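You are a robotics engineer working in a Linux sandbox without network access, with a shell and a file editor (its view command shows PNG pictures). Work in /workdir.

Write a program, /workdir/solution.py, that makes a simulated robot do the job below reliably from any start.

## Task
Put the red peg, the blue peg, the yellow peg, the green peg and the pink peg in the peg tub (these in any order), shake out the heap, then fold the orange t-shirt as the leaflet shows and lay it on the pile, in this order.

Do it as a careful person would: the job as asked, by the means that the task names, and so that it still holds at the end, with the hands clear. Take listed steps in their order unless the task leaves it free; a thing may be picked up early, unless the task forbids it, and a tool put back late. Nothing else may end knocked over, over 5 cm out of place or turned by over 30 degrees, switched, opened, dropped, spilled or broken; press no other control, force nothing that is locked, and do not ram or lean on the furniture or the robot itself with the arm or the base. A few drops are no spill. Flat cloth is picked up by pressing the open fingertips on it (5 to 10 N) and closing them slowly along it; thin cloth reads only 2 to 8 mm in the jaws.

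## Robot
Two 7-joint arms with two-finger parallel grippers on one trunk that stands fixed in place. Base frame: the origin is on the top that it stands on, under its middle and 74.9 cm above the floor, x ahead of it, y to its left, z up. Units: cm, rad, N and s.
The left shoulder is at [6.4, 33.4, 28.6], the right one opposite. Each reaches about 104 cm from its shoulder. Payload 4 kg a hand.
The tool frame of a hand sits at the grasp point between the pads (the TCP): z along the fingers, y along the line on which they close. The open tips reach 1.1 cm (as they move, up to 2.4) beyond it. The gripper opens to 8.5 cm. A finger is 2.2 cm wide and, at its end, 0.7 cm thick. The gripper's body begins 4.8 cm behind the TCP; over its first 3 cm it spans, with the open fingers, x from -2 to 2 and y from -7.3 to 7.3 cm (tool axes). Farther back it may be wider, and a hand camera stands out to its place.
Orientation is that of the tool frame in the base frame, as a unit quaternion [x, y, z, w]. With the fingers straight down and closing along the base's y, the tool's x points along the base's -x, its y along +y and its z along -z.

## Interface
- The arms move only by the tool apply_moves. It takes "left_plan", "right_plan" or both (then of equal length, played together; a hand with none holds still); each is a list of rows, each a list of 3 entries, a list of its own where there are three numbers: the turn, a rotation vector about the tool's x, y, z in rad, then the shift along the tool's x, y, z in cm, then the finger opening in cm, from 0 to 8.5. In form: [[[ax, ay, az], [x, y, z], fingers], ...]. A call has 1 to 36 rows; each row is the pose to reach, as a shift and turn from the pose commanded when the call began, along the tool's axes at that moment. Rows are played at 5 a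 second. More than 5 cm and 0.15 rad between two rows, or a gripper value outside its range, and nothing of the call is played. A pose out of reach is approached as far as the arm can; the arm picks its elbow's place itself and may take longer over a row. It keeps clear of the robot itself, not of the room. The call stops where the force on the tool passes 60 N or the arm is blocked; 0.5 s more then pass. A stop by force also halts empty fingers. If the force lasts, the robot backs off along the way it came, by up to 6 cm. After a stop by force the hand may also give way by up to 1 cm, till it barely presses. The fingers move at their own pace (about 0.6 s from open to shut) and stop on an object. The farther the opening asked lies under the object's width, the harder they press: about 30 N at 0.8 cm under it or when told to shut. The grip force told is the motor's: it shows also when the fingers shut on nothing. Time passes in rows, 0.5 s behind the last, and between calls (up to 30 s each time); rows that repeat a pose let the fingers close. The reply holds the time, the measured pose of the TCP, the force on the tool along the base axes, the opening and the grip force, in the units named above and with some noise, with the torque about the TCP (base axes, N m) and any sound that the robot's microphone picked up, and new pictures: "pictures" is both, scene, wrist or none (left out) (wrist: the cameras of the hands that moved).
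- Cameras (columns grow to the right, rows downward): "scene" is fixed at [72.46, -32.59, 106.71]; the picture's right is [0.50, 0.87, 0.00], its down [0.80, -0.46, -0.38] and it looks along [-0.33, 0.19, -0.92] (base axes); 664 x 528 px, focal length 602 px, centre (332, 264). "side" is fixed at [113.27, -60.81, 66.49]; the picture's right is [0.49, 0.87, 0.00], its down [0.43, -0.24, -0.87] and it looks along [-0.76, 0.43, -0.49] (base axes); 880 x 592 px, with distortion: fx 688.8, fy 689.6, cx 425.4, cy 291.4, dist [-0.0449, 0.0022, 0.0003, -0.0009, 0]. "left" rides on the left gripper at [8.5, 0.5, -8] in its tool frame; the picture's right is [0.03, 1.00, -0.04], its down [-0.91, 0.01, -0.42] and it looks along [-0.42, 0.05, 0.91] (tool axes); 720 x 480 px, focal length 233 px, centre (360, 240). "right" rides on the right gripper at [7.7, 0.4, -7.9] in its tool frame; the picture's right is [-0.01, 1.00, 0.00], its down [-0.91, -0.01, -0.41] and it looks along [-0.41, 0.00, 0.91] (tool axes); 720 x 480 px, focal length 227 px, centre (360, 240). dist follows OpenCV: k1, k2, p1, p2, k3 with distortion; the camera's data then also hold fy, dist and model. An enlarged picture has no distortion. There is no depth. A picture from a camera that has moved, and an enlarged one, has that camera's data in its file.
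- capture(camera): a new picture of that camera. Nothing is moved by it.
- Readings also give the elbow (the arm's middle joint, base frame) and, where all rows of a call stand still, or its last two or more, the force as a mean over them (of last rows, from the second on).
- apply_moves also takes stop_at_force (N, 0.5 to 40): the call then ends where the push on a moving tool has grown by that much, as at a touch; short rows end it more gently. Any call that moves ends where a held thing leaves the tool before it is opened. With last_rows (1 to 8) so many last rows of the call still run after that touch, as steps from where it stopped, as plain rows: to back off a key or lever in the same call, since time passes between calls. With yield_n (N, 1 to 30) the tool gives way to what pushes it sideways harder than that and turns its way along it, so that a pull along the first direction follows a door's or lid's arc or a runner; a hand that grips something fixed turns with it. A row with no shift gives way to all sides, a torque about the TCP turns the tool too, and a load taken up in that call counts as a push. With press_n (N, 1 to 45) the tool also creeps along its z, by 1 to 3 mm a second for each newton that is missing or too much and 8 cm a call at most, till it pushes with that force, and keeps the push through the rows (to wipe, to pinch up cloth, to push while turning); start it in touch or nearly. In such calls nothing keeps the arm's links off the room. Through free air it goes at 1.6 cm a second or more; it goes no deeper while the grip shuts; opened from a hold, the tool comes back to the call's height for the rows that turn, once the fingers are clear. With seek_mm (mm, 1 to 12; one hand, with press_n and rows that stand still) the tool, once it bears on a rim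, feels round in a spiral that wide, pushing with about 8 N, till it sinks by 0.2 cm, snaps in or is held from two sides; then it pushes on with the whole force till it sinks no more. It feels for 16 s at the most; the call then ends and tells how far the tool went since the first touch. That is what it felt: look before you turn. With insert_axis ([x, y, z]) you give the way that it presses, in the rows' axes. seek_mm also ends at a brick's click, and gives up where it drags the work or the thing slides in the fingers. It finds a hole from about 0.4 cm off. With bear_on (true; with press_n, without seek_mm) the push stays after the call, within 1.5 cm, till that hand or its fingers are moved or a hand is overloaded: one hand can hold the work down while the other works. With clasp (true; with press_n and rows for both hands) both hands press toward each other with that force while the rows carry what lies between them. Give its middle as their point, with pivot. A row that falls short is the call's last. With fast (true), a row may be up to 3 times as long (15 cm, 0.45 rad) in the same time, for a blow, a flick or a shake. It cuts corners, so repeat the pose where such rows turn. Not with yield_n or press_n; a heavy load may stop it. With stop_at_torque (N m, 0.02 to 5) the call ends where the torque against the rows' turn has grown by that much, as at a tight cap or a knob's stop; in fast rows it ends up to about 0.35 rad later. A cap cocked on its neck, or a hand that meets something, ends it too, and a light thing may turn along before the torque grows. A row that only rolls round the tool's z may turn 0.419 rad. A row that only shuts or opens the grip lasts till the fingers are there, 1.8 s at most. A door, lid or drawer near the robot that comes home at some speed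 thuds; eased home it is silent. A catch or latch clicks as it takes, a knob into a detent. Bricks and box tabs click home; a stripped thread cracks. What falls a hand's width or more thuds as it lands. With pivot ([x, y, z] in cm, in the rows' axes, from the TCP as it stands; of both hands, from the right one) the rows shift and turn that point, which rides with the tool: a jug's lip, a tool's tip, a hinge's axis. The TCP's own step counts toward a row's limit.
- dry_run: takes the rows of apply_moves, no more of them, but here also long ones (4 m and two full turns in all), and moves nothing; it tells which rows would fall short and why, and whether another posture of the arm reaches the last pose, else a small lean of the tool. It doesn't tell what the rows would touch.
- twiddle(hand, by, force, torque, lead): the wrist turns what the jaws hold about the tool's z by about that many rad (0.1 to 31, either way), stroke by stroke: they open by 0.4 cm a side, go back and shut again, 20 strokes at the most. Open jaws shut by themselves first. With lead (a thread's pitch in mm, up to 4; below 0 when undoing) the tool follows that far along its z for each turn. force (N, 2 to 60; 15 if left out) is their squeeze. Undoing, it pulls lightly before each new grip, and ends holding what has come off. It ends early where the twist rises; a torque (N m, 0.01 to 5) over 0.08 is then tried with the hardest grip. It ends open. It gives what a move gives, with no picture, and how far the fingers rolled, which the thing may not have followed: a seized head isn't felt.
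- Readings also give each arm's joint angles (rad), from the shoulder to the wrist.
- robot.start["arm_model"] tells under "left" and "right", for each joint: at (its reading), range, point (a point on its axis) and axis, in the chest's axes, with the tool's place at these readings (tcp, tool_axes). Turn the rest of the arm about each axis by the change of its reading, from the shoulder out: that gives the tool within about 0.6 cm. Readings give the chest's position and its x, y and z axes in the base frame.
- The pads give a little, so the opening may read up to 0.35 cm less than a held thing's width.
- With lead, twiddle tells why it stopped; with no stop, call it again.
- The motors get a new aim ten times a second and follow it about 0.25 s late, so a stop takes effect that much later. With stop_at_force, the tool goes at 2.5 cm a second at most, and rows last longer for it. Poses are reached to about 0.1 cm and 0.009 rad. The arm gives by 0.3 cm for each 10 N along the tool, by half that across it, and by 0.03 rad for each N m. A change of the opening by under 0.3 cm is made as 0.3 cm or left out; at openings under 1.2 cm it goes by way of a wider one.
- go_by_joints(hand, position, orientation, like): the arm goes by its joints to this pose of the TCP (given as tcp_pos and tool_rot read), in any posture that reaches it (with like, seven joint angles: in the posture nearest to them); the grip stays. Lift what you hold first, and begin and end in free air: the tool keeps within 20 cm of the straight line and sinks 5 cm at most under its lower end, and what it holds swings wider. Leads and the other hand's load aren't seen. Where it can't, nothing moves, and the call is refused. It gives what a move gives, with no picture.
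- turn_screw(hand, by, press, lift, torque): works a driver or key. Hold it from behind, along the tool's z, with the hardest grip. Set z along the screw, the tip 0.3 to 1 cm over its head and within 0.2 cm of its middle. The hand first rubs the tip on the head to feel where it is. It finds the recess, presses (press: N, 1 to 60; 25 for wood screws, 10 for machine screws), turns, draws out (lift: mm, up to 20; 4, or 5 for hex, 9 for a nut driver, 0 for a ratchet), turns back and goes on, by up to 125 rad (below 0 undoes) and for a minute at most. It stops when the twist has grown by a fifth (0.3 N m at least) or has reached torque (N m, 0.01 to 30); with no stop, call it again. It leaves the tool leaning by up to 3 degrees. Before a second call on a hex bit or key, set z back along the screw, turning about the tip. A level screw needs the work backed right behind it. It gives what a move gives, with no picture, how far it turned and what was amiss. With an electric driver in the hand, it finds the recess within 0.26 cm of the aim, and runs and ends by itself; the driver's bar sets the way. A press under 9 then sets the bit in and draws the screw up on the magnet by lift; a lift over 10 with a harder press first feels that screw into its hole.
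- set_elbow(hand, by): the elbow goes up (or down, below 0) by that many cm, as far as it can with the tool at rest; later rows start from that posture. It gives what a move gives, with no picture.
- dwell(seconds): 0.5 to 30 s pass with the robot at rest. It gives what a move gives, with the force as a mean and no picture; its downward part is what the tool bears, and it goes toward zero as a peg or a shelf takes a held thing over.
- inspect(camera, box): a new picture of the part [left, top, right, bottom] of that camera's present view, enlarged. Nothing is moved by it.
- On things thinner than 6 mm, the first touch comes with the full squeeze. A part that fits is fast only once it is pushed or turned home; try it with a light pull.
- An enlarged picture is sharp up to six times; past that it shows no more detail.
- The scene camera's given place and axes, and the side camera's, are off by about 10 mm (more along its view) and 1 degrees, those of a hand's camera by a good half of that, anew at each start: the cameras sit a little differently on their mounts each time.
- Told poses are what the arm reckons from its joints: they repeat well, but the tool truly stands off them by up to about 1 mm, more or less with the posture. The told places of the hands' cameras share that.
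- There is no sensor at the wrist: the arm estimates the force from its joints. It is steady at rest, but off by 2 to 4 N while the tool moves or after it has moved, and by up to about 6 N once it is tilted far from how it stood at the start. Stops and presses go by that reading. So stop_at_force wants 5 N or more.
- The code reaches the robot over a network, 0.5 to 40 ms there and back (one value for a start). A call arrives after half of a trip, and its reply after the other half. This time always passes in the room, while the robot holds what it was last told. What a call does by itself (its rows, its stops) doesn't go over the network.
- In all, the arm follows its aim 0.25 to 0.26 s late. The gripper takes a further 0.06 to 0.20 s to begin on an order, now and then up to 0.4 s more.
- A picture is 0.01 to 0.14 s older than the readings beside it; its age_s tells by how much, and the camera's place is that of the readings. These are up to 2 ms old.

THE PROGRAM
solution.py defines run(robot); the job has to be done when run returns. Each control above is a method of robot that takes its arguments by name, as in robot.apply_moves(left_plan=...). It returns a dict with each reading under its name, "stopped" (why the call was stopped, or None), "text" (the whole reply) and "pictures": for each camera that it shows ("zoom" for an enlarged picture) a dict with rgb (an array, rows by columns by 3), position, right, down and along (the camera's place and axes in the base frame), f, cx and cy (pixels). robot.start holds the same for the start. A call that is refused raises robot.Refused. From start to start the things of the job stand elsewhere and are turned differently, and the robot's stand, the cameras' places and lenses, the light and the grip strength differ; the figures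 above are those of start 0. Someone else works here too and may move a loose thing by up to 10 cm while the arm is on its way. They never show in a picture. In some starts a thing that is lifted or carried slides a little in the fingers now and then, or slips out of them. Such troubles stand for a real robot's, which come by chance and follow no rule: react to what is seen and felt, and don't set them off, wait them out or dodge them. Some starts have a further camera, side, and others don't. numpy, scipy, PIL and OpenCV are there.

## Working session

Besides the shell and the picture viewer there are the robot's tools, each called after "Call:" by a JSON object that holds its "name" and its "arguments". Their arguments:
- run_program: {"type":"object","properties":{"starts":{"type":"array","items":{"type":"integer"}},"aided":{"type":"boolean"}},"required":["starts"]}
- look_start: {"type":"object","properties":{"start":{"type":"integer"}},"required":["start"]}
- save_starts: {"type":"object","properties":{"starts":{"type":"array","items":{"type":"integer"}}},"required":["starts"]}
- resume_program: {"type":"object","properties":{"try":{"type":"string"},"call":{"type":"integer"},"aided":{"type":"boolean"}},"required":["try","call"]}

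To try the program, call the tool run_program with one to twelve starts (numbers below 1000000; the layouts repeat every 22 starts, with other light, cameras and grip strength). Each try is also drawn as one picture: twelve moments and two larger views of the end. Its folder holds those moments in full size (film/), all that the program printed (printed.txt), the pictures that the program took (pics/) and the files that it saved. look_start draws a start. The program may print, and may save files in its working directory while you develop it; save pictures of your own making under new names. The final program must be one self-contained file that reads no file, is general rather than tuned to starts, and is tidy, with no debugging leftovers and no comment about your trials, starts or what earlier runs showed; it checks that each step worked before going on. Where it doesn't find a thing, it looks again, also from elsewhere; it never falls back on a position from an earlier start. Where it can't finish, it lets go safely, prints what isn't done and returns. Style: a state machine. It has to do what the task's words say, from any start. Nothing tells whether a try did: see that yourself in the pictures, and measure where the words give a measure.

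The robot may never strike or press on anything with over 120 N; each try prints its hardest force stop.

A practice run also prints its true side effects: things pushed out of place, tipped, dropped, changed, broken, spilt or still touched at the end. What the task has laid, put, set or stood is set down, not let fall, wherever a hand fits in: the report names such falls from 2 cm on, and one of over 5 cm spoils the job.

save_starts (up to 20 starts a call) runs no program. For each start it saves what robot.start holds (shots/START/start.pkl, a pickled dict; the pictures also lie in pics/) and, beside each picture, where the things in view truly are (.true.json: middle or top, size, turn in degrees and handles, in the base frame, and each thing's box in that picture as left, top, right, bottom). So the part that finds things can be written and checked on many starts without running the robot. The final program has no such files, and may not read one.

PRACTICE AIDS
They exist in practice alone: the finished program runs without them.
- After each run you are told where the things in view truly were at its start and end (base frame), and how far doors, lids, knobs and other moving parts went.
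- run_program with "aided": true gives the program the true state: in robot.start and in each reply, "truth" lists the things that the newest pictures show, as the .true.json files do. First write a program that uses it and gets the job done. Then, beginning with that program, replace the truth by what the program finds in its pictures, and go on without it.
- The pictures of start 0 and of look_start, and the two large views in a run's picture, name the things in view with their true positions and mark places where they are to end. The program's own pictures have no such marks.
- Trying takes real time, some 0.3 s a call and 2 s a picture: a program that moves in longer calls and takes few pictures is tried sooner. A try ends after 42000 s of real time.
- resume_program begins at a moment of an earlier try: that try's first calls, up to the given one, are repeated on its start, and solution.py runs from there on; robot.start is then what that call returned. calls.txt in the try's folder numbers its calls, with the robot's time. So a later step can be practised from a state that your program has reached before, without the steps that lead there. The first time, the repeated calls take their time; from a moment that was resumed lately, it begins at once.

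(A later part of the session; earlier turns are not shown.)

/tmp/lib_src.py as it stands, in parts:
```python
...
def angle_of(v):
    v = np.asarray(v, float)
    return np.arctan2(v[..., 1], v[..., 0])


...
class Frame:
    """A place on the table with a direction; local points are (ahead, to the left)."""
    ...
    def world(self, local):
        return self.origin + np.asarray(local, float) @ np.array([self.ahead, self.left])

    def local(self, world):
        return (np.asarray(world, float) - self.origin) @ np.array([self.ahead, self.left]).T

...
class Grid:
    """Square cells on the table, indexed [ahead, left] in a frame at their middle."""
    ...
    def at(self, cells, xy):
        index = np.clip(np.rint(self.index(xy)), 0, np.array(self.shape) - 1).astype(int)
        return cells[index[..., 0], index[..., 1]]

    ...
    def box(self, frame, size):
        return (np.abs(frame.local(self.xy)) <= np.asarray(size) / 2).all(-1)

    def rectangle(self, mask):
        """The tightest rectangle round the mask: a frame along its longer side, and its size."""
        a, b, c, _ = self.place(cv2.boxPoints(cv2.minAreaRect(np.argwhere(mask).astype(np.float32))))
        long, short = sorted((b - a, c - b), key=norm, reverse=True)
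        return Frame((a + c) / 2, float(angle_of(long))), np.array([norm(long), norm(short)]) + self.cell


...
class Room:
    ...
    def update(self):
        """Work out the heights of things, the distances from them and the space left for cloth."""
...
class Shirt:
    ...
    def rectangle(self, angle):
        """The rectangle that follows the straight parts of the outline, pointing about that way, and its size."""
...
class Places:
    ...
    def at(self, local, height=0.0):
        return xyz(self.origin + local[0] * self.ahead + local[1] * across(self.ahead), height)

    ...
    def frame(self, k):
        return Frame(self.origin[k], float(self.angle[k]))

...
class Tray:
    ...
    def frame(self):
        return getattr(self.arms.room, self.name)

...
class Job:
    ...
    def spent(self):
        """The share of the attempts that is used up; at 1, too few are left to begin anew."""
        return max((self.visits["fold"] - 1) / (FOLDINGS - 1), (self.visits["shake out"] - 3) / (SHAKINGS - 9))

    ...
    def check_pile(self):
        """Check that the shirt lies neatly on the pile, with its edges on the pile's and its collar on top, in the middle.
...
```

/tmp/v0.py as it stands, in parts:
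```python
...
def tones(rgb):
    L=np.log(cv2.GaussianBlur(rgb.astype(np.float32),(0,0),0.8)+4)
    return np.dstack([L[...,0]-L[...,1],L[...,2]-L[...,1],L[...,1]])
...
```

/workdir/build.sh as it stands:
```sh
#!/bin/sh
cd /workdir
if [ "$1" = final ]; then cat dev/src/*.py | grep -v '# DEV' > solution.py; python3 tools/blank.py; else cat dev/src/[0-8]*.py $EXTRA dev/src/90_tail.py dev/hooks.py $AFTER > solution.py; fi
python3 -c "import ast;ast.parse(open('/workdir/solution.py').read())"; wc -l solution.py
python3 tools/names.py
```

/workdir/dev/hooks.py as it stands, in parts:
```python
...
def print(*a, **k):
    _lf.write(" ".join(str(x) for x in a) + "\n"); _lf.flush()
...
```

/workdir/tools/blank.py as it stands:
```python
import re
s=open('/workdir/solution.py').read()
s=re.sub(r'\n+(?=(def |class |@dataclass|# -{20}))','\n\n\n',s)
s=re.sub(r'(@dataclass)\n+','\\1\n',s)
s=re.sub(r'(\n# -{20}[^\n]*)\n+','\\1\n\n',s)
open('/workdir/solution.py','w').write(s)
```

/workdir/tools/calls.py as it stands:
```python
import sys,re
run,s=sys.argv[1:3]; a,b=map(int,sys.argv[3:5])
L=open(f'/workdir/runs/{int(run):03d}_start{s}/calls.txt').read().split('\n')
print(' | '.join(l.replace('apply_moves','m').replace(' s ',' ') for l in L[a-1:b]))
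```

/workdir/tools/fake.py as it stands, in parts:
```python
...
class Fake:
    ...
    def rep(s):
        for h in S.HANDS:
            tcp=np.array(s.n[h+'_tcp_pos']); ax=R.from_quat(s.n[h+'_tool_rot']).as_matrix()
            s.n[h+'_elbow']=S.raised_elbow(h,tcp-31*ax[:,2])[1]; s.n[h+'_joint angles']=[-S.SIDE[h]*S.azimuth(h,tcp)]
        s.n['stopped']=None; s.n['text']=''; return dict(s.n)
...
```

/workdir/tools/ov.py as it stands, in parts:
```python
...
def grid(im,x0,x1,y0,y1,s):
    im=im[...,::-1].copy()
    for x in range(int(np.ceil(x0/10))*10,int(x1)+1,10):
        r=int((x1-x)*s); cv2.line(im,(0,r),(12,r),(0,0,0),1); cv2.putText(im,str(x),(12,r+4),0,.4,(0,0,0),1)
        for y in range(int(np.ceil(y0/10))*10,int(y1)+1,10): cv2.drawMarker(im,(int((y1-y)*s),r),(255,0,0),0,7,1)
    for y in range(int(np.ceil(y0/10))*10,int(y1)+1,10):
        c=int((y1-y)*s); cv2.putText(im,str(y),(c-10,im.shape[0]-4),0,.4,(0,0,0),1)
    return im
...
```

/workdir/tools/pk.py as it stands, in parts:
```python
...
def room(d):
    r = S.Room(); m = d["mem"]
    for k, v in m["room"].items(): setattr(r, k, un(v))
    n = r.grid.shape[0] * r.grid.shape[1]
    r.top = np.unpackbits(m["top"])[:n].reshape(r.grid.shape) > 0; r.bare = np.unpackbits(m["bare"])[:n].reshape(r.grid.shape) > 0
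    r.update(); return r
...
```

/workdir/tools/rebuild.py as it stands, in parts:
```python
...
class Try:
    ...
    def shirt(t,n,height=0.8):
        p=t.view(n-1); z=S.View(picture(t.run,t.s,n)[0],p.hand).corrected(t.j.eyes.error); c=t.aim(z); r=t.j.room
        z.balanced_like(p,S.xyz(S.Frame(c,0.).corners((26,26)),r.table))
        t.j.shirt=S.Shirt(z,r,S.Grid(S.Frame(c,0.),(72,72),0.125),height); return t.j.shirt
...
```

View /workdir/view/a.png

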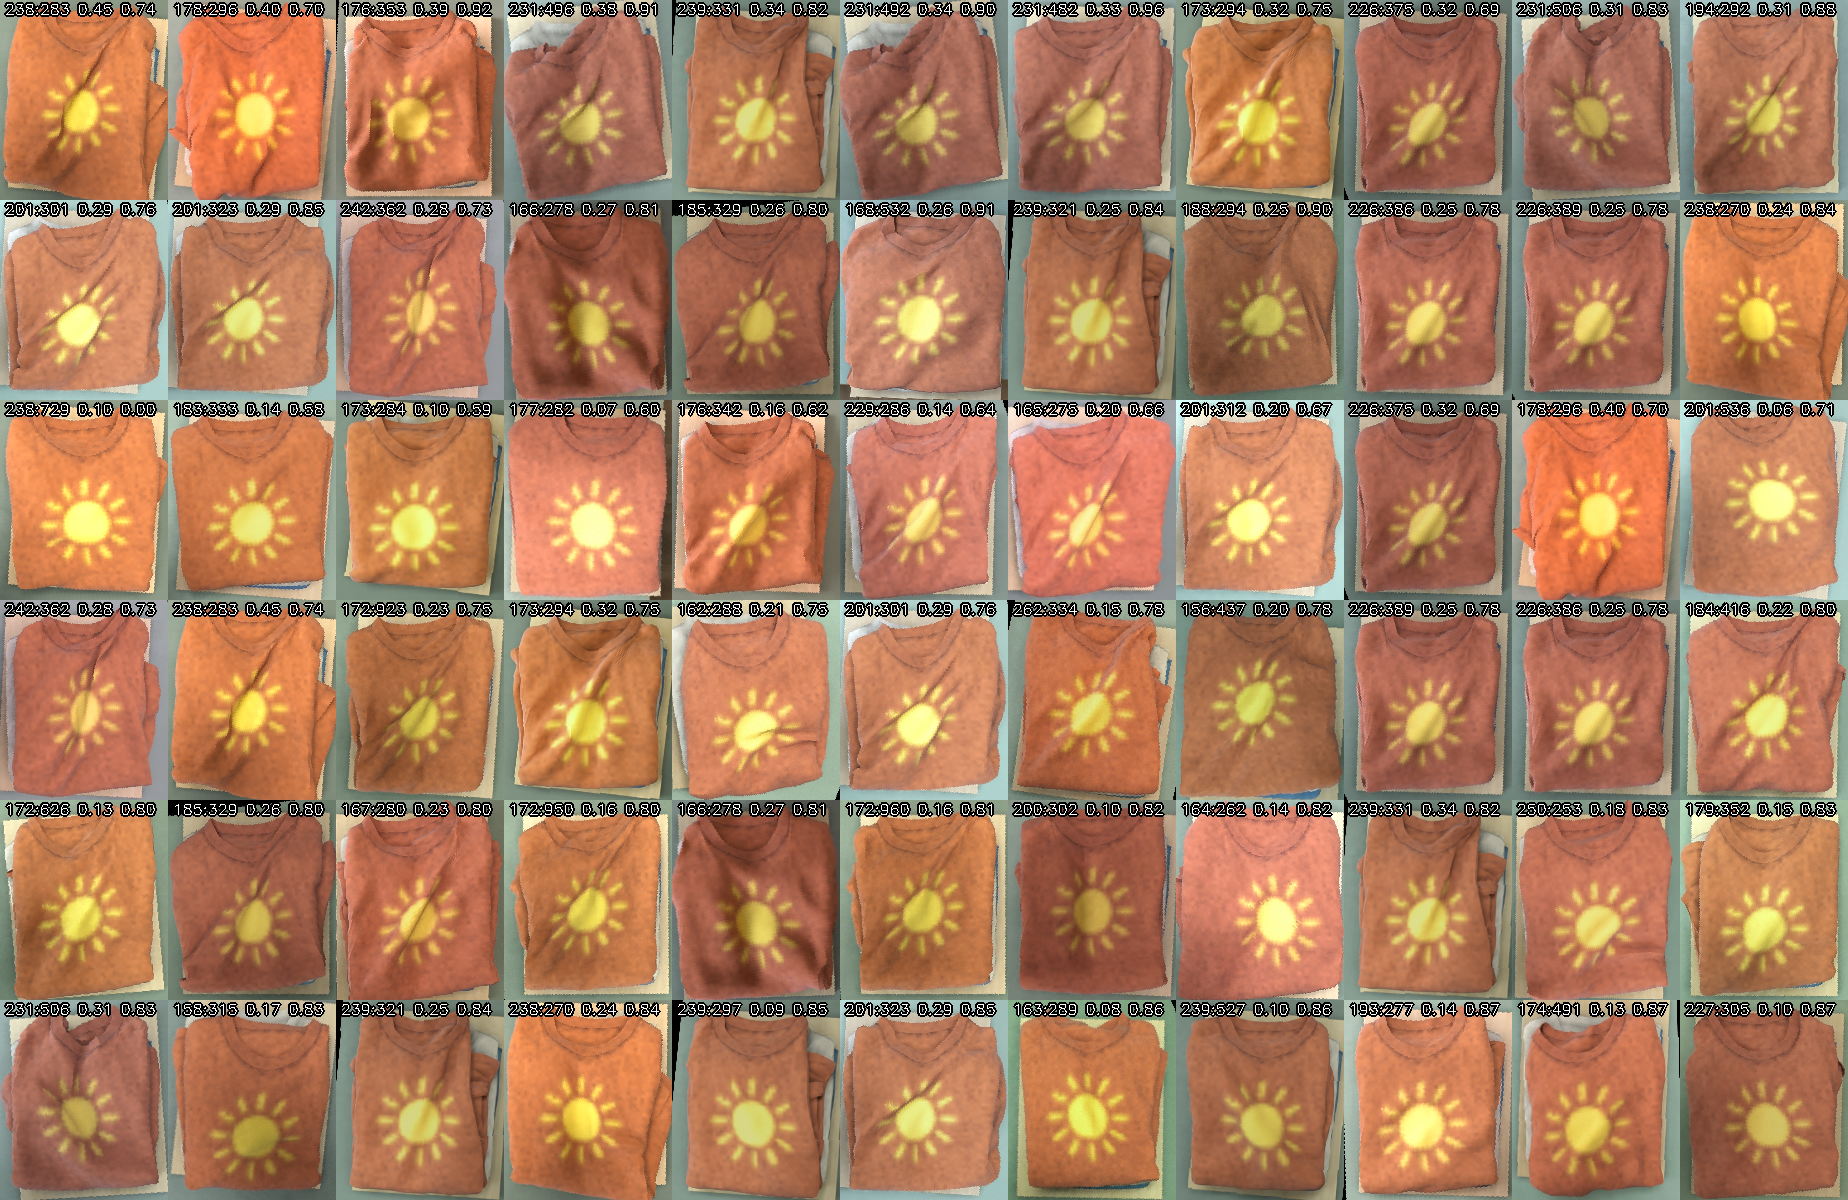

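```bash
cd /workdir && python3 - <<'E'
import sys; sys.path.insert(0,'tools'); from ed import F
with F('30') as f:
    f.rep('''        return (np.abs(frame.local(self.outline)) - size / 2).max()
''','''        return (np.abs(frame.local(self.outline)) - size / 2).max()

    def crease(self, frame, size):
        """How dark the deepest groove is on the folded shirt's chest, with the print's brightness taken out."""
        chest, darkest = self.grid.box(Frame(frame.world((-2.4, 0)), frame.angle), size - (7.8, 5.0)), 0.0
        redder, _, lighter = cv2.split(self.tones - np.nanmedian(self.tones[chest], 0))
        shade = np.nan_to_num(lighter - np.nanmedian(lighter[self.sun] / redder[self.sun]) * np.minimum(redder, 0))
        for angle in np.radians(np.arange(0, 180, 12)):
            xy = Grid(Frame(frame.origin, angle), (26, 26), 0.125).xy
            lines = ndimage.uniform_filter(ndimage.median_filter(self.grid.at(shade, xy), (33, 1)), (5, 2))
            within = ndimage.minimum_filter(self.grid.at(chest, xy), (25, 1))[:, 6:-6]
            darkest = (np.minimum(lines[:, :-12], lines[:, 12:]) - lines[:, 6:-6])[within].max(initial=darkest)
        return darkest
''')
with F('70') as f:
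    f.rep('''        may_refold = self.spent() < 1
''','''        neat = neat and shirt.crease(frame, size) < 0.24 + 0.14 * self.spent()
        may_refold = self.spent() < 1
''')
    f.rep("Check that the shirt lies neatly on the pile,","Check that the shirt lies smooth on the pile,")
E
./build.sh final
cat > /tmp/t2.py <<'E'
import sys,time; sys.path.insert(0,'/workdir/tools')
from rebuild import *
run,s,n=map(int,sys.argv[1:4]); t=Try(run,s,float(sys.argv[4])); j=t.j
sh=t.shirt(n,S.PILE_TOP+1.2); fr,size=sh.rectangle(float(S.angle_of(sh.centre-sh.grid.xy[sh.sun].mean(0))))
j.room.pile=fr; j.see_shirt=lambda *a: sh; j.visits.update({'fold':1,'shake out':1})
t0=time.time(); print(s,size.round(1),'crease %.2f'%sh.crease(fr,size),'%.1fs'%(time.time()-t0),j.check_pile().__name__,j.undone[2:])
E
(python3 /tmp/t2.py 58 242 362 -0.8 & python3 /tmp/t2.py 56 238 729 -0.6 & python3 /tmp/t2.py 58 245 268 -0.5 & python3 /tmp/t2.py 58 243 293 0.0 & wait)
```

```text
2411 solution.py
undefined spot pt 680
238 [22.7 18.8] crease 0.08 0.8s take_back ['fold the t-shirt', 'lay it neatly on the pile']
245 [23.3 17.9] crease 0.22 0.4s return_pile []
243 [22.7 18.6] crease 0.12 0.5s return_pile []
242 [23.5 17.7] crease 0.29 0.7s take_back ['fold the t-shirt', 'lay it neatly on the pile']
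```

```bash
cd /workdir && cp solution.py bak/final47.py && cp -r dev/src bak/src47 && diff bak/final46.py solution.py | grep -c '^[<>]'; grep -c "DEV" solution.py
```

```text
15
0
```

Call:
{"name": "run_program", "arguments": {"starts": [263,264,268,270,271,273,274,275,276,277]}}

```text
start 263: the program ran to its end; ended at 453 s after 240 calls; force stops 0; side effects: none; picture: runs/059_start263/film.png
truly, at the start (base frame, cm): red peg middle [53.8, -44.3, 1.1], turned 178.0 degrees; peg tub inside top [42.9, -37.7, 0.9], turned 84.0 degrees; blue peg middle [54.1, -38.9, 1.1], turned 172.0 degrees; yellow peg middle [51.3, -52.3, 0.2], turned 130.0 degrees; green peg middle [69.0, -36.5, 1.1], turned 72.0 degrees; pink peg middle [64.8, -53.6, 0.2], turned 45.0 degrees; orange t-shirt middle [37.7, -8.3, 2.8], its own corners (two of the hem, then the upper outer ends) [[45.6, -8.1, -0.2], [38.3, -8.7, -0.2], [33.1, 1.7, -0.3], [42.9, -16.2, -0.3]], the middle of its top edge [29.4, -5.8, 0.2], 21% lying open; peg tub middle [42.9, -37.7, 2.3], turned 84.0 degrees; peg board middle [52.9, -38.7, 0.1], turned 84.0 degrees; folding leaflet middle [16.3, 0.2, 12.9], turned 83.0 degrees
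truly, at the end (base frame, cm): red peg middle [43.4, -34.3, 1.5], turned 172.0 degrees; peg tub inside top [42.9, -37.7, 0.9], turned 84.0 degrees; blue peg middle [42.6, -41.3, 1.5], turned 172.0 degrees; yellow peg middle [43.4, -37.8, 1.5], turned -6.0 degrees; green peg middle [43.0, -39.6, 1.5], turned -10.0 degrees; pink peg middle [43.5, -36.0, 1.5], turned -3.0 degrees; orange t-shirt middle [59.0, 29.9, 6.0], its own corners (two of the hem, then the upper outer ends) [[50.3, 23.6, 5.5], [49.7, 33.5, 5.2], [55.6, 36.1, 6.3], [56.2, 24.4, 6.5]], the middle of its top edge [48.0, 27.3, 4.9], 27% lying open; peg tub middle [42.9, -37.7, 2.3], turned 84.0 degrees; peg board middle [52.9, -38.7, 0.1], turned 84.0 degrees; folded cream t-shirt middle [57.6, 30.2, 3.7], turned 97.0 degrees; folded blue t-shirt middle [57.4, 30.4, 1.5], turned 94.0 degrees; pile board middle [57.7, 30.7, 0.1], turned 95.0 degrees

start 264: the program ran to its end; ended at 982 s after 475 calls; force stops 0; side effects: none; picture: runs/059_start264/film.png
truly, at the start (base frame, cm): red peg middle [23.7, -23.7, 0.6], turned 100.0 degrees; peg tub inside top [27.8, -11.7, 0.4], turned 6.0 degrees; blue peg middle [15.6, -24.2, -0.3], turned -77.0 degrees; yellow peg middle [34.5, -22.8, 0.6], turned 97.0 degrees; green peg middle [16.5, -35.7, -0.3], turned 150.0 degrees; pink peg middle [33.1, -36.8, 0.6], turned 125.0 degrees; orange t-shirt middle [62.1, -2.2, 2.3], its own corners (two of the hem, then the upper outer ends) [[66.6, -8.8, -0.7], [62.1, -3.0, -0.7], [68.0, 7.1, -0.8], [58.3, -10.8, -0.8]], the middle of its top edge [59.8, 6.2, -0.4], 21% lying open; peg tub middle [27.8, -11.7, 1.8], turned 6.0 degrees; peg board middle [28.9, -21.6, -0.4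], turned 6.0 degrees; folding leaflet middle [51.6, 24.7, 12.4], turned 7.0 degrees
truly, at the end (base frame, cm): red peg middle [24.3, -12.1, 1.0], turned 96.0 degrees; peg tub inside top [27.8, -11.7, 0.4], turned 6.0 degrees; blue peg middle [28.0, -11.5, 1.0], turned -83.0 degrees; yellow peg middle [31.6, -11.2, 1.0], turned 97.0 degrees; green peg middle [30.1, -11.6, 1.2], turned 98.0 degrees; pink peg middle [26.5, -11.9, 1.2], turned 96.0 degrees; orange t-shirt middle [95.6, -12.0, 5.8], its own corners (two of the hem, then the upper outer ends) [[88.8, -4.7, 5.5], [96.4, -1.2, 4.5], [100.1, -11.3, 6.4], [90.4, -10.5, 6.4]], the middle of its top edge [91.6, -3.0, 4.4], 24% lying open; folding leaflet middle [51.6, 24.7, 12.4], turned 7.0 degrees

start 268: the program ran to its end; ended at 476 s after 232 calls; force stops 0; side effects: none; picture: runs/059_start268/film.png
truly, at the start (base frame, cm): red peg middle [17.7, -20.1, 1.2], turned 91.0 degrees; peg tub inside top [23.7, -8.9, 1.0], turned -3.0 degrees; blue peg middle [23.1, -20.1, 1.2], turned 85.0 degrees; yellow peg middle [28.5, -21.0, 1.2], turned 88.0 degrees; green peg middle [10.7, -18.5, 0.3], turned 103.0 degrees; pink peg middle [27.5, -34.4, 1.2], turned -128.0 degrees; orange t-shirt middle [63.2, -1.9, 2.9], its own corners (two of the hem, then the upper outer ends) [[63.6, -9.8, -0.2], [62.9, -2.6, -0.2], [73.1, 2.9, -0.2], [55.5, -7.3, -0.2]], the middle of its top edge [65.6, 6.4, 0.2], 21% lying open; folding leaflet middle [65.9, 23.3, 12.9], turned 3.0 degrees; peg tub middle [23.7, -8.9, 2.4], turned -3.0 degrees
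truly, at the end (base frame, cm): red peg middle [20.4, -9.1, 1.6], turned 89.0 degrees; peg tub inside top [23.7, -8.9, 1.0], turned -3.0 degrees; blue peg middle [26.0, -9.4, 1.8], turned 91.0 degrees; yellow peg middle [27.4, -9.4, 1.6], turned 89.0 degrees; green peg middle [23.7, -9.0, 1.6], turned 90.0 degrees; pink peg middle [22.0, -9.3, 1.6], turned -92.0 degrees; orange t-shirt middle [90.5, -26.1, 6.1], its own corners (two of the hem, then the upper outer ends) [[91.4, -13.6, 5.4], [99.8, -16.8, 5.3], [99.2, -28.0, 6.4], [87.1, -21.7, 5.7]], the middle of its top edge [94.9, -17.0, 6.4], 26% lying open; folding leaflet middle [65.9, 23.3, 12.9], turned 3.0 degrees

start 270: the program ran to its end; ended at 574 s after 296 calls; force stops 0; side effects: green peg was let fall 2 cm into its place; picture: runs/059_start270/film.png
truly, at the start (base frame, cm): red peg middle [18.6, -22.6, 1.5], turned 96.0 degrees; peg tub inside top [23.5, -10.9, 1.3], turned 2.0 degrees; blue peg middle [29.8, -37.3, 1.4], turned 75.0 degrees; yellow peg middle [29.4, -22.5, 1.5], turned 93.0 degrees; green peg middle [14.8, -38.2, 1.2], turned -119.0 degrees; pink peg middle [11.4, -14.6, 0.6], turned 75.0 degrees; orange t-shirt middle [59.3, -3.8, 3.1], its own corners (two of the hem, then the upper outer ends) [[63.1, -10.8, 0.1], [59.3, -4.5, 0.1], [66.2, 4.9, 0.1], [54.7, -12.0, 0.1]], the middle of its top edge [57.9, 4.8, 0.5], 21% lying open; peg tub middle [23.5, -10.9, 2.7], turned 2.0 degrees; peg board middle [24.0, -20.9, 0.4], turned 2.0 degrees
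truly, at the end (base frame, cm): red peg middle [26.9, -11.4, 1.9], turned 94.0 degrees; peg tub inside top [23.4, -11.5, 1.3], turned 2.0 degrees; blue peg middle [21.2, -11.9, 2.1], turned 96.0 degrees; yellow peg middle [23.6, -11.5, 1.9], turned 94.0 degrees; green peg middle [25.2, -11.5, 1.9], turned -86.0 degrees; pink peg middle [19.1, -11.4, 1.9], turned 94.0 degrees; orange t-shirt middle [83.8, -23.3, 6.5], its own corners (two of the hem, then the upper outer ends) [[81.0, -12.8, 5.5], [89.3, -16.7, 6.0], [89.0, -21.1, 7.1], [77.9, -18.3, 7.2]], the middle of its top edge [85.5, -12.6, 5.2], 27% lying open; folding leaflet middle [65.6, 23.1, 13.2], turned 6.0 degrees

start 271: the program ran to its end; ended at 459 s after 236 calls; force stops 0; side effects: none; picture: runs/059_start271/film.png
truly, at the start (base frame, cm): red peg middle [26.6, -38.3, 1.4], turned -149.0 degrees; peg tub inside top [26.9, -13.6, 1.2], turned 0.0 degrees; blue peg middle [26.9, -24.8, 1.4], turned 88.0 degrees; yellow peg middle [33.2, -39.1, 1.4], turned -34.0 degrees; green peg middle [16.3, -39.7, 0.7], turned -42.0 degrees; pink peg middle [13.8, -21.7, 0.5], turned 66.0 degrees; orange t-shirt middle [59.7, -5.2, 3.1], its own corners (two of the hem, then the upper outer ends) [[61.4, -12.9, 0.0], [59.4, -5.9, 0.0], [68.6, 1.3, 0.0], [53.0, -11.9, 0.0]], the middle of its top edge [60.5, 3.5, 0.4], 20% lying open; peg board middle [26.9, -23.6, 0.3], turned 0.0 degrees; peg tub middle [26.9, -13.6, 2.6], turned 0.0 degrees; folding leaflet middle [62.5, 20.6, 13.2], turned 3.0 degrees
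truly, at the end (base frame, cm): red peg middle [26.0, -14.1, 1.8], turned -89.0 degrees; peg tub inside top [26.9, -13.6, 1.2], turned 0.0 degrees; blue peg middle [23.2, -13.9, 1.8], turned 93.0 degrees; yellow peg middle [24.4, -14.3, 3.0], turned -87.0 degrees; green peg middle [27.6, -13.7, 1.8], turned -82.0 degrees; pink peg middle [29.6, -13.9, 1.8], turned 93.0 degrees; orange t-shirt middle [88.4, -20.5, 6.6], its own corners (two of the hem, then the upper outer ends) [[82.5, -13.9, 7.7], [90.6, -10.3, 5.4], [93.2, -17.2, 6.7], [80.8, -19.7, 7.3]], the middle of its top edge [84.8, -10.6, 5.1], 25% lying open; folding leaflet middle [62.5, 20.6, 13.2], turned 3.0 degrees

start 273: the program ran to its end; ended at 419 s after 228 calls; force stops 0; side effects: none; picture: runs/059_start273/film.png
truly, at the start (base frame, cm): red peg middle [18.4, -21.3, 0.9], turned 95.0 degrees; peg tub inside top [23.5, -9.7, 0.7], turned 1.0 degrees; blue peg middle [23.8, -20.9, 0.9], turned 89.0 degrees; yellow peg middle [8.2, -12.1, 0.0], turned -116.0 degrees; green peg middle [9.9, -23.0, 0.0], turned 136.0 degrees; pink peg middle [27.4, -30.6, 0.9], turned 98.0 degrees; orange t-shirt middle [54.4, 3.8, 2.6], its own corners (two of the hem, then the upper outer ends) [[56.3, -3.9, -0.4], [54.1, 3.1, -0.4], [63.2, 10.5, -0.5], [47.8, -3.0, -0.5]], the middle of its top edge [55.1, 12.5, -0.1], 20% lying open; folding leaflet middle [47.9, 28.4, 12.7], turned 2.0 degrees; peg tub middle [23.5, -9.7, 2.1], turned 1.0 degrees
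truly, at the end (base frame, cm): red peg middle [27.6, -9.4, 1.3], turned 86.0 degrees; peg tub inside top [23.5, -9.7, 0.7], turned 1.0 degrees; blue peg middle [20.1, -10.0, 1.3], turned 92.0 degrees; yellow peg middle [23.5, -9.8, 1.3], turned -88.0 degrees; green peg middle [21.9, -9.4, 1.3], turned -93.0 degrees; pink peg middle [25.9, -9.6, 1.3], turned 91.0 degrees; orange t-shirt middle [89.5, -9.7, 5.8], its own corners (two of the hem, then the upper outer ends) [[82.8, -4.5, 5.0], [88.5, -0.8, 4.9], [91.6, 0.0, 5.9], [80.3, -10.5, 5.6]], the middle of its top edge [81.8, -0.1, 4.7], 29% lying open; folding leaflet middle [47.9, 28.4, 12.7], turned 2.0 degrees

start 274: the program ran to its end; ended at 489 s after 248 calls; force stops 0; side effects: none; picture: runs/059_start274/film.png
truly, at the start (base frame, cm): red peg middle [20.1, -18.7, 1.4], turned 104.0 degrees; peg tub inside top [23.5, -6.4, 1.2], turned 10.0 degrees; blue peg middle [10.1, -9.7, 0.5], turned -104.0 degrees; yellow peg middle [30.8, -17.1, 1.4], turned 101.0 degrees; green peg middle [21.6, -33.1, 1.4], turned 119.0 degrees; pink peg middle [29.7, -31.3, 1.4], turned 44.0 degrees; orange t-shirt middle [57.7, 4.0, 3.1], its own corners (two of the hem, then the upper outer ends) [[61.0, -3.2, 0.0], [57.6, 3.3, 0.0], [65.2, 12.1, 0.0], [52.5, -3.8, 0.0]], the middle of its top edge [56.9, 12.7, 0.4], 20% lying open; folding leaflet middle [43.8, 28.2, 13.2], turned 5.0 degrees; peg tub middle [23.5, -6.4, 2.6], turned 10.0 degrees
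truly, at the end (base frame, cm): red peg middle [20.1, -7.0, 1.8], turned 101.0 degrees; peg tub inside top [23.5, -6.3, 1.2], turned 10.0 degrees; blue peg middle [23.7, -6.6, 1.8], turned -76.0 degrees; yellow peg middle [27.0, -5.8, 1.8], turned 101.0 degrees; green peg middle [25.7, -6.3, 2.0], turned 104.0 degrees; pink peg middle [22.3, -6.4, 2.0], turned 101.0 degrees; orange t-shirt middle [83.1, -13.8, 6.3], its own corners (two of the hem, then the upper outer ends) [[81.2, -5.0, 5.4], [89.8, -6.5, 6.2], [84.5, -7.8, 5.9], [78.7, -9.5, 5.9]], the middle of its top edge [87.2, -2.5, 5.1], 29% lying open; folding leaflet middle [43.8, 28.2, 13.2], turned 5.0 degrees

start 275: the program ran to its end; ended at 369 s after 220 calls; force stops 0; side effects: wa pile board is still touched; picture: runs/059_start275/film.png
truly, at the start (base frame, cm): red peg middle [13.2, -18.8, 0.5], turned 103.0 degrees; peg tub inside top [24.8, -9.1, 1.2], turned 3.0 degrees; blue peg middle [25.3, -20.3, 1.4], turned 91.0 degrees; yellow peg middle [30.7, -20.6, 1.4], turned 94.0 degrees; green peg middle [22.1, -30.4, 1.4], turned 87.0 degrees; pink peg middle [30.3, -33.7, 1.4], turned -150.0 degrees; orange t-shirt middle [61.8, 0.4, 3.0], its own corners (two of the hem, then the upper outer ends) [[62.8, -7.5, 0.0], [61.5, -0.3, 0.0], [71.3, 6.0, 0.0], [54.5, -5.7, 0.0]], the middle of its top edge [63.5, 8.9, 0.4], 21% lying open; peg tub middle [24.8, -9.1, 2.6], turned 3.0 degrees; folding leaflet middle [58.7, 27.9, 13.1], turned -3.0 degrees
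truly, at the end (base frame, cm): red peg middle [25.0, -8.7, 1.8], turned 90.0 degrees; peg tub inside top [24.8, -9.1, 1.2], turned 3.0 degrees; blue peg middle [28.7, -8.7, 1.8], turned 92.0 degrees; yellow peg middle [21.3, -9.0, 1.8], turned 93.0 degrees; green peg middle [23.3, -9.3, 1.8], turned 94.0 degrees; pink peg middle [27.2, -9.1, 1.9], turned -87.0 degrees; orange t-shirt middle [53.7, -15.6, 1.2], its own corners (two of the hem, then the upper outer ends) [[55.9, -26.2, 0.5], [58.8, -23.5, 0.4], [55.0, -21.7, 0.8], [49.3, -17.7, 0.7]], the middle of its top edge [56.0, -25.6, 0.0], 26% lying open; folded blue t-shirt middle [92.6, -18.5, 1.8], turned 22.0 degrees; folded cream t-shirt middle [92.0, -18.8, 3.9], turned 24.0 degrees; pile board middle [92.5, -18.7, 0.3], turned 23.0 degrees; folding leaflet middle [58.7, 27.9, 13.1], turned -3.0 degrees
fetch_pile: apply_moves was refused: row 1 steps farther than a row can; nothing moved
recover: apply_moves was refused: row 1 steps farther than a row can; nothing moved
recover: apply_moves was refused: row 1 steps farther than a row can; nothing moved
recover: apply_moves was refused: row 1 steps farther than a row can; nothing moved
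recover: apply_moves was refused: row 1 steps farther than a row can; nothing moved
recover: apply_moves was refused: row 1 steps farther than a row can; nothing moved
recover: apply_moves was refused: row 1 steps farther than a row can; nothing moved
recover: apply_moves was refused: row 1 steps farther than a row can; nothing moved
recover: apply_moves was refused: row 1 steps farther than a row can; nothing moved
recover: apply_moves was refused: row 1 steps farther than a row can; nothing moved
recover: apply_moves was refused: row 1 steps farther than a row can; nothing moved
recover: apply_moves was refused: row 1 steps farther than a row can; nothing moved
recover: apply_moves was refused: row 1 steps farther than a row can; nothing moved
recover: apply_moves was refused: row 1 steps farther than a row can; nothing moved
recover: apply_moves was refused: row 1 steps farther than a row can; nothing moved
recover: apply_moves was refused: row 1 steps farther than a row can; nothing moved
recover: apply_moves was refused: row 1 steps farther than a row can; nothing moved
give_up: apply_moves was refused: row 1 steps farther than a row can; nothing moved
stop: apply_moves was refused: row 1 steps farther than a row can; nothing moved
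stop: apply_moves was refused: row 1 steps farther than a row can; nothing moved
stop: apply_moves was refused: row 1 steps farther than a row can; nothing moved
Not done: fold the t-shirt; lay it neatly on the pile

start 276: the program ran to its end; ended at 493 s after 245 calls; force stops 0; side effects: green peg was let fall 2 cm into its place; picture: runs/059_start276/film.png
truly, at the start (base frame, cm): red peg middle [22.8, -24.0, 1.3], turned 99.0 degrees; peg tub inside top [27.3, -12.1, 1.1], turned 5.0 degrees; blue peg middle [14.2, -20.4, 0.4], turned -74.0 degrees; yellow peg middle [33.6, -23.4, 1.3], turned 96.0 degrees; green peg middle [16.3, -33.8, 0.4], turned -85.0 degrees; pink peg middle [33.8, -37.1, 1.3], turned 52.0 degrees; orange t-shirt middle [58.2, -2.5, 2.9], its own corners (two of the hem, then the upper outer ends) [[56.5, -10.3, -0.1], [57.7, -3.1, -0.1], [69.1, -0.5, -0.1], [49.3, -5.7, -0.1]], the middle of its top edge [62.7, 4.9, 0.3], 20% lying open; peg tub middle [27.3, -12.1, 2.5], turned 5.0 degrees; folding leaflet middle [56.2, 25.0, 13.0], turned 1.0 degrees; peg board middle [28.1, -22.1, 0.2], turned 5.0 degrees
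truly, at the end (base frame, cm): red peg middle [23.8, -12.8, 1.7], turned 95.0 degrees; peg tub inside top [27.3, -12.1, 1.1], turned 5.0 degrees; blue peg middle [27.6, -12.3, 1.7], turned -82.0 degrees; yellow peg middle [30.7, -11.7, 1.7], turned 96.0 degrees; green peg middle [26.0, -13.1, 1.7], turned -84.0 degrees; pink peg middle [29.1, -12.0, 2.9], turned 96.0 degrees; orange t-shirt middle [90.2, -18.4, 6.2], its own corners (two of the hem, then the upper outer ends) [[87.0, -9.5, 5.3], [92.5, -9.7, 5.6], [94.9, -14.6, 6.1], [81.3, -17.6, 5.7]], the middle of its top edge [88.5, -7.6, 5.0], 26% lying open; folding leaflet middle [56.2, 25.0, 13.0], turned 1.0 degrees

start 277: the program ran to its end; ended at 487 s after 244 calls; force stops 0; side effects: none; picture: runs/059_start277/film.png
truly, at the start (base frame, cm): red peg middle [19.2, -19.5, 1.4], turned 93.0 degrees; peg tub inside top [24.8, -8.1, 1.2], turned -1.0 degrees; blue peg middle [24.6, -19.3, 1.4], turned 87.0 degrees; yellow peg middle [30.0, -20.0, 1.4], turned 90.0 degrees; green peg middle [10.7, -22.5, 0.5], turned -122.0 degrees; pink peg middle [26.4, -32.7, 1.4], turned 157.0 degrees; orange t-shirt middle [53.9, -0.2, 3.1], its own corners (two of the hem, then the upper outer ends) [[55.0, -8.0, 0.0], [53.6, -0.9, 0.0], [63.3, 5.6, 0.0], [46.6, -6.2, 0.0]], the middle of its top edge [55.4, 8.4, 0.4], 21% lying open; folding leaflet middle [51.3, 25.2, 13.2], turned 2.0 degrees; peg tub middle [24.8, -8.1, 2.6], turned -1.0 degrees; peg board middle [24.6, -18.1, 0.4], turned -1.0 degrees
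truly, at the end (base frame, cm): red peg middle [28.6, -8.0, 1.8], turned 91.0 degrees; peg tub inside top [24.8, -8.1, 1.2], turned -1.0 degrees; blue peg middle [21.5, -7.9, 1.8], turned 88.0 degrees; yellow peg middle [24.8, -8.0, 1.8], turned 89.0 degrees; green peg middle [23.2, -8.2, 1.8], turned -90.0 degrees; pink peg middle [26.9, -8.2, 2.0], turned 89.0 degrees; orange t-shirt middle [98.4, -15.7, 6.5], its own corners (two of the hem, then the upper outer ends) [[90.4, -7.5, 5.7], [99.7, -6.2, 6.1], [96.0, -9.7, 7.5], [90.0, -14.8, 7.2]], the middle of its top edge [95.8, -6.1, 5.1], 26% lying open; folding leaflet middle [51.3, 25.2, 13.2], turned 2.0 degrees
```

```bash
cd /workdir; sed -n '/    # ---- moving/,/def travel/p' dev/src/10_arms.py; grep -n "pressing" dev/src/*.py; python3 tools/calls.py 59 275 185 222; sed -n '/def raise_elbow/,/^$/p' dev/src/10_arms.py
```

```text
    # ---- moving

    def play(self, poses, pace=STEADY, hold=0, **options):
        """Go through the poses; returns whether a touch that was asked for ended the move."""
        paths = {hand: [self.pose(hand)] for hand in poses}
        for goals in zip(*poses.values()):
            stretches = [(path[-1], goal) for path, goal in zip(paths.values(), goals)]
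            landing = pace[0] > 5 and any(goal[2] < min(start[2] - 1, self.room.table + 10) for start, goal in stretches)
            rows = next((n for n in range(1, 60) if all(self._within(hand, np.linspace(*stretch, n + 1), STEADY if landing else pace)
                                                        for hand, stretch in zip(paths, stretches))), 60)
            for path, stretch in zip(paths.values(), stretches):
                path.extend(np.linspace(*stretch, rows + 1)[1:])
        paths = {hand: np.array(path[1:] + path[-1:] * hold) for hand, path in paths.items()}
        if pace[0] > 5:
            options["fast"] = True
        done, setbacks = 0, 0
        while done < len(next(iter(paths.values()))):
            part = {hand: path[done:done + 36] for hand, path in paths.items()}
            gives = bool(self.pressing) or "press_n" in options
            leeway = 1.5 + 0.08 * max(norm(self.force(hand)) for hand in part)      # a hand that bears on something stands off its aim
            reply = self.call("apply_moves", pictures="none", **options,
                              **{hand + "_plan": self._rows(hand, path) for hand, path in part.items()})
            self.grip.update({hand: float(path[-1, 6]) for hand, path in part.items()})
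            slipped = "left the tool" in (reply["stopped"] or "")
            if reply["stopped"] and not slipped:
                if "stop_at_force" in options:
                    return True
                raise Trouble(f"a move was stopped: {reply['stopped']}")
            if "fast" in options and not slipped and self._misses(part)[-1] > 0.6:
                self.call("dwell", seconds=0.5)
            misses = self._misses(part)
            if not slipped and (misses[-1] < leeway or gives):
                self.pressing = {hand: tool_of(path[-1])[1] for hand, path in part.items() if "press_n" in options}
                done += 36
                continue
            if slipped and any(self.opening(hand) < self.grip[hand] + 0.08 for hand in part if self.grip[hand] < 2):
                raise Trouble("what was held left the fingers")
            blocked = max(norm(self.force(hand)) for hand in part) > 12
            if blocked or setbacks > 2 or not (slipped or any([self.raise_elbow(hand) for hand in part])):
                self.meetings += "other arm" in reply["text"]
                raise Trouble("a move fell short")
            done, setbacks = done + int(misses.argmin()), setbacks + 1
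        return False

    def _misses(self, paths):
        """How far the hands are from each row of their paths."""
        return np.max([norm((path - self.pose(hand))[:, :6] * [1, 1, 1, 0, 5, 5]) for hand, path in paths.items()], 0)

    @staticmethod
    def _within(hand, path, pace):
        """Whether these rows keep to a pace, and ask no more of the shoulder and the elbow than they can follow."""
        tcp, axes = tool_of(path)
        turns = Rotation.from_matrix(axes[:-1].transpose(0, 2, 1) @ axes[1:]).magnitude()
        wrist = tcp - WRIST_TO_TCP * axes[..., 2]
        forearm = unit(wrist - raised_elbow(hand, wrist)[1])
        return (norm(np.diff(path[:, :3], axis=0)).max() <= pace[0] and norm(np.diff(tcp, axis=0)).max() <= pace[0] + 0.6
                and turns.max() <= pace[1] and norm(np.diff(forearm, axis=0)).max() <= max(0.16, pace[1] - 0.14)
                and np.abs(wrap(np.diff(azimuth(hand, wrist)))).max() <= 0.24)

    def _rows(self, hand, path):
        origin, start = self.tool(hand)
        start = self.pressing.get(hand, start)
        tcp, axes = tool_of(path)
        turns, shifts = Rotation.from_matrix(start.T @ axes).as_rotvec(), (tcp - origin) @ start
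        return [[t.tolist(), s.tolist(), float(g)] for t, s, g in zip(turns, shifts, np.clip(path[:, 6], 0, 8.5))]

    def nudge(self, shifts, grip=None, **options):
        """Shift hands from where they are, through one offset or several, without turning them."""
        poses = {}
        for hand, offsets in shifts.items():
            poses[hand] = self.pose(hand) + np.pad(np.atleast_2d(offsets).astype(float), ((0, 0), (0, 4)))
            poses[hand][:, 6] = self.grip[hand] if grip is None else grip
        return self.play(poses, **options)

    def go(self, ways, then=None, **options):
        """Go through the ways, in poses from which the ways in `then` can follow."""
        return self.follow(*self.route(ways, then or {})[:2], **options)

    def follow(self, poses, worst, **options):
        if worst > UNDOABLE:
            raise Trouble("the arms can't get there")
        return self.play(poses, **options)

    def travel(self, goals, clearance, then=None, detour=True):
dev/src/10_arms.py:153:        self.pressing = {}      # the commanded axes of hands that give under a press
dev/src/10_arms.py:190:            self.pressing = {}
dev/src/10_arms.py:335:            gives = bool(self.pressing) or "press_n" in options
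dev/src/10_arms.py:349:                self.pressing = {hand: tool_of(path[-1])[1] for hand, path in part.items() if "press_n" in options}
dev/src/10_arms.py:378:        start = self.pressing.get(hand, start)
185 334.0 m | 186 338.8 m | 187 340.0 m | 188 341.2 m | 189 342.1 m | 190 346.1 m | 191 346.1 capture | 192 346.2 inspect | 193 349.2 m | 194 349.2 capture | 195 363.1 m | 196 364.9 m | 197 365.9 m | 198 367.4 m | 199 368.1 m | 
    def raise_elbow(self, hand):
        """Raise an elbow that has drifted, the sooner the nearer the arm is to things; returns whether it had."""
        upper_arm = np.linspace(self.now[hand + "_elbow"], SHOULDER[hand], 6)[:4]
        drifted = self.swivel(hand) > np.interp(self.room.distance(upper_arm).min(), (11.0, 16.0), (5.0, 8.5))
        if drifted:
            self.call("set_elbow", hand=hand, by=20)
        return drifted
```

```bash
cd /workdir && python3 tools/endm.py 59; N=5 python3 /tmp/ends2.py 59
```

```text
263 size [23.  18.2] out 0.8 collar 0.6 fill 0.87 at [53.7 25.9] 81 eye [-0. -1.] 46
264 size [21.3 16.7] out 0.4 collar -0.6 fill 0.87 at [83.2 -5.2] 357 eye [-3.  7.] 45
268 size [15.7 12.5] out 6.3 collar -1.5 fill 0.77 at [ 74.8 -14.1] 323 eye [-3.  0.] 46
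270 size [22.7 18.5] out 0.5 collar 1.0 fill 0.88 at [ 66.2 -10.7] 347 eye [3. 7.] 46
271 size [22.2 18.1] out 0.8 collar 0.8 fill 0.87 at [ 76.6 -13.7] 342 eye [ 0. -1.] 46
273 size [23.3 17.7] out 0.5 collar -0.2 fill 0.88 at [70.8  0.9] 21 eye [0. 0.] 45
274 size [23.9 18.7] out 0.4 collar -0.3 fill 0.88 at [69.3 -2.7] 14 eye [0. 1.] 46
275 size [19.  15.4] out 0.1 collar -1.1 fill 0.91 at [ 53.4 -17.1] 195 eye [-1.  1.] 46
276 size [21.6 17. ] out 0.5 collar 0.8 fill 0.86 at [77.7 -8.4] 349 eye [-4.  7.] 46
277 size [22.6 18.3] out 0.3 collar 0.9 fill 0.88 at [77.  -3.2] 324 eye [-6.  4.] 46
/workdir/view/b.png (858, 1855, 3)
```

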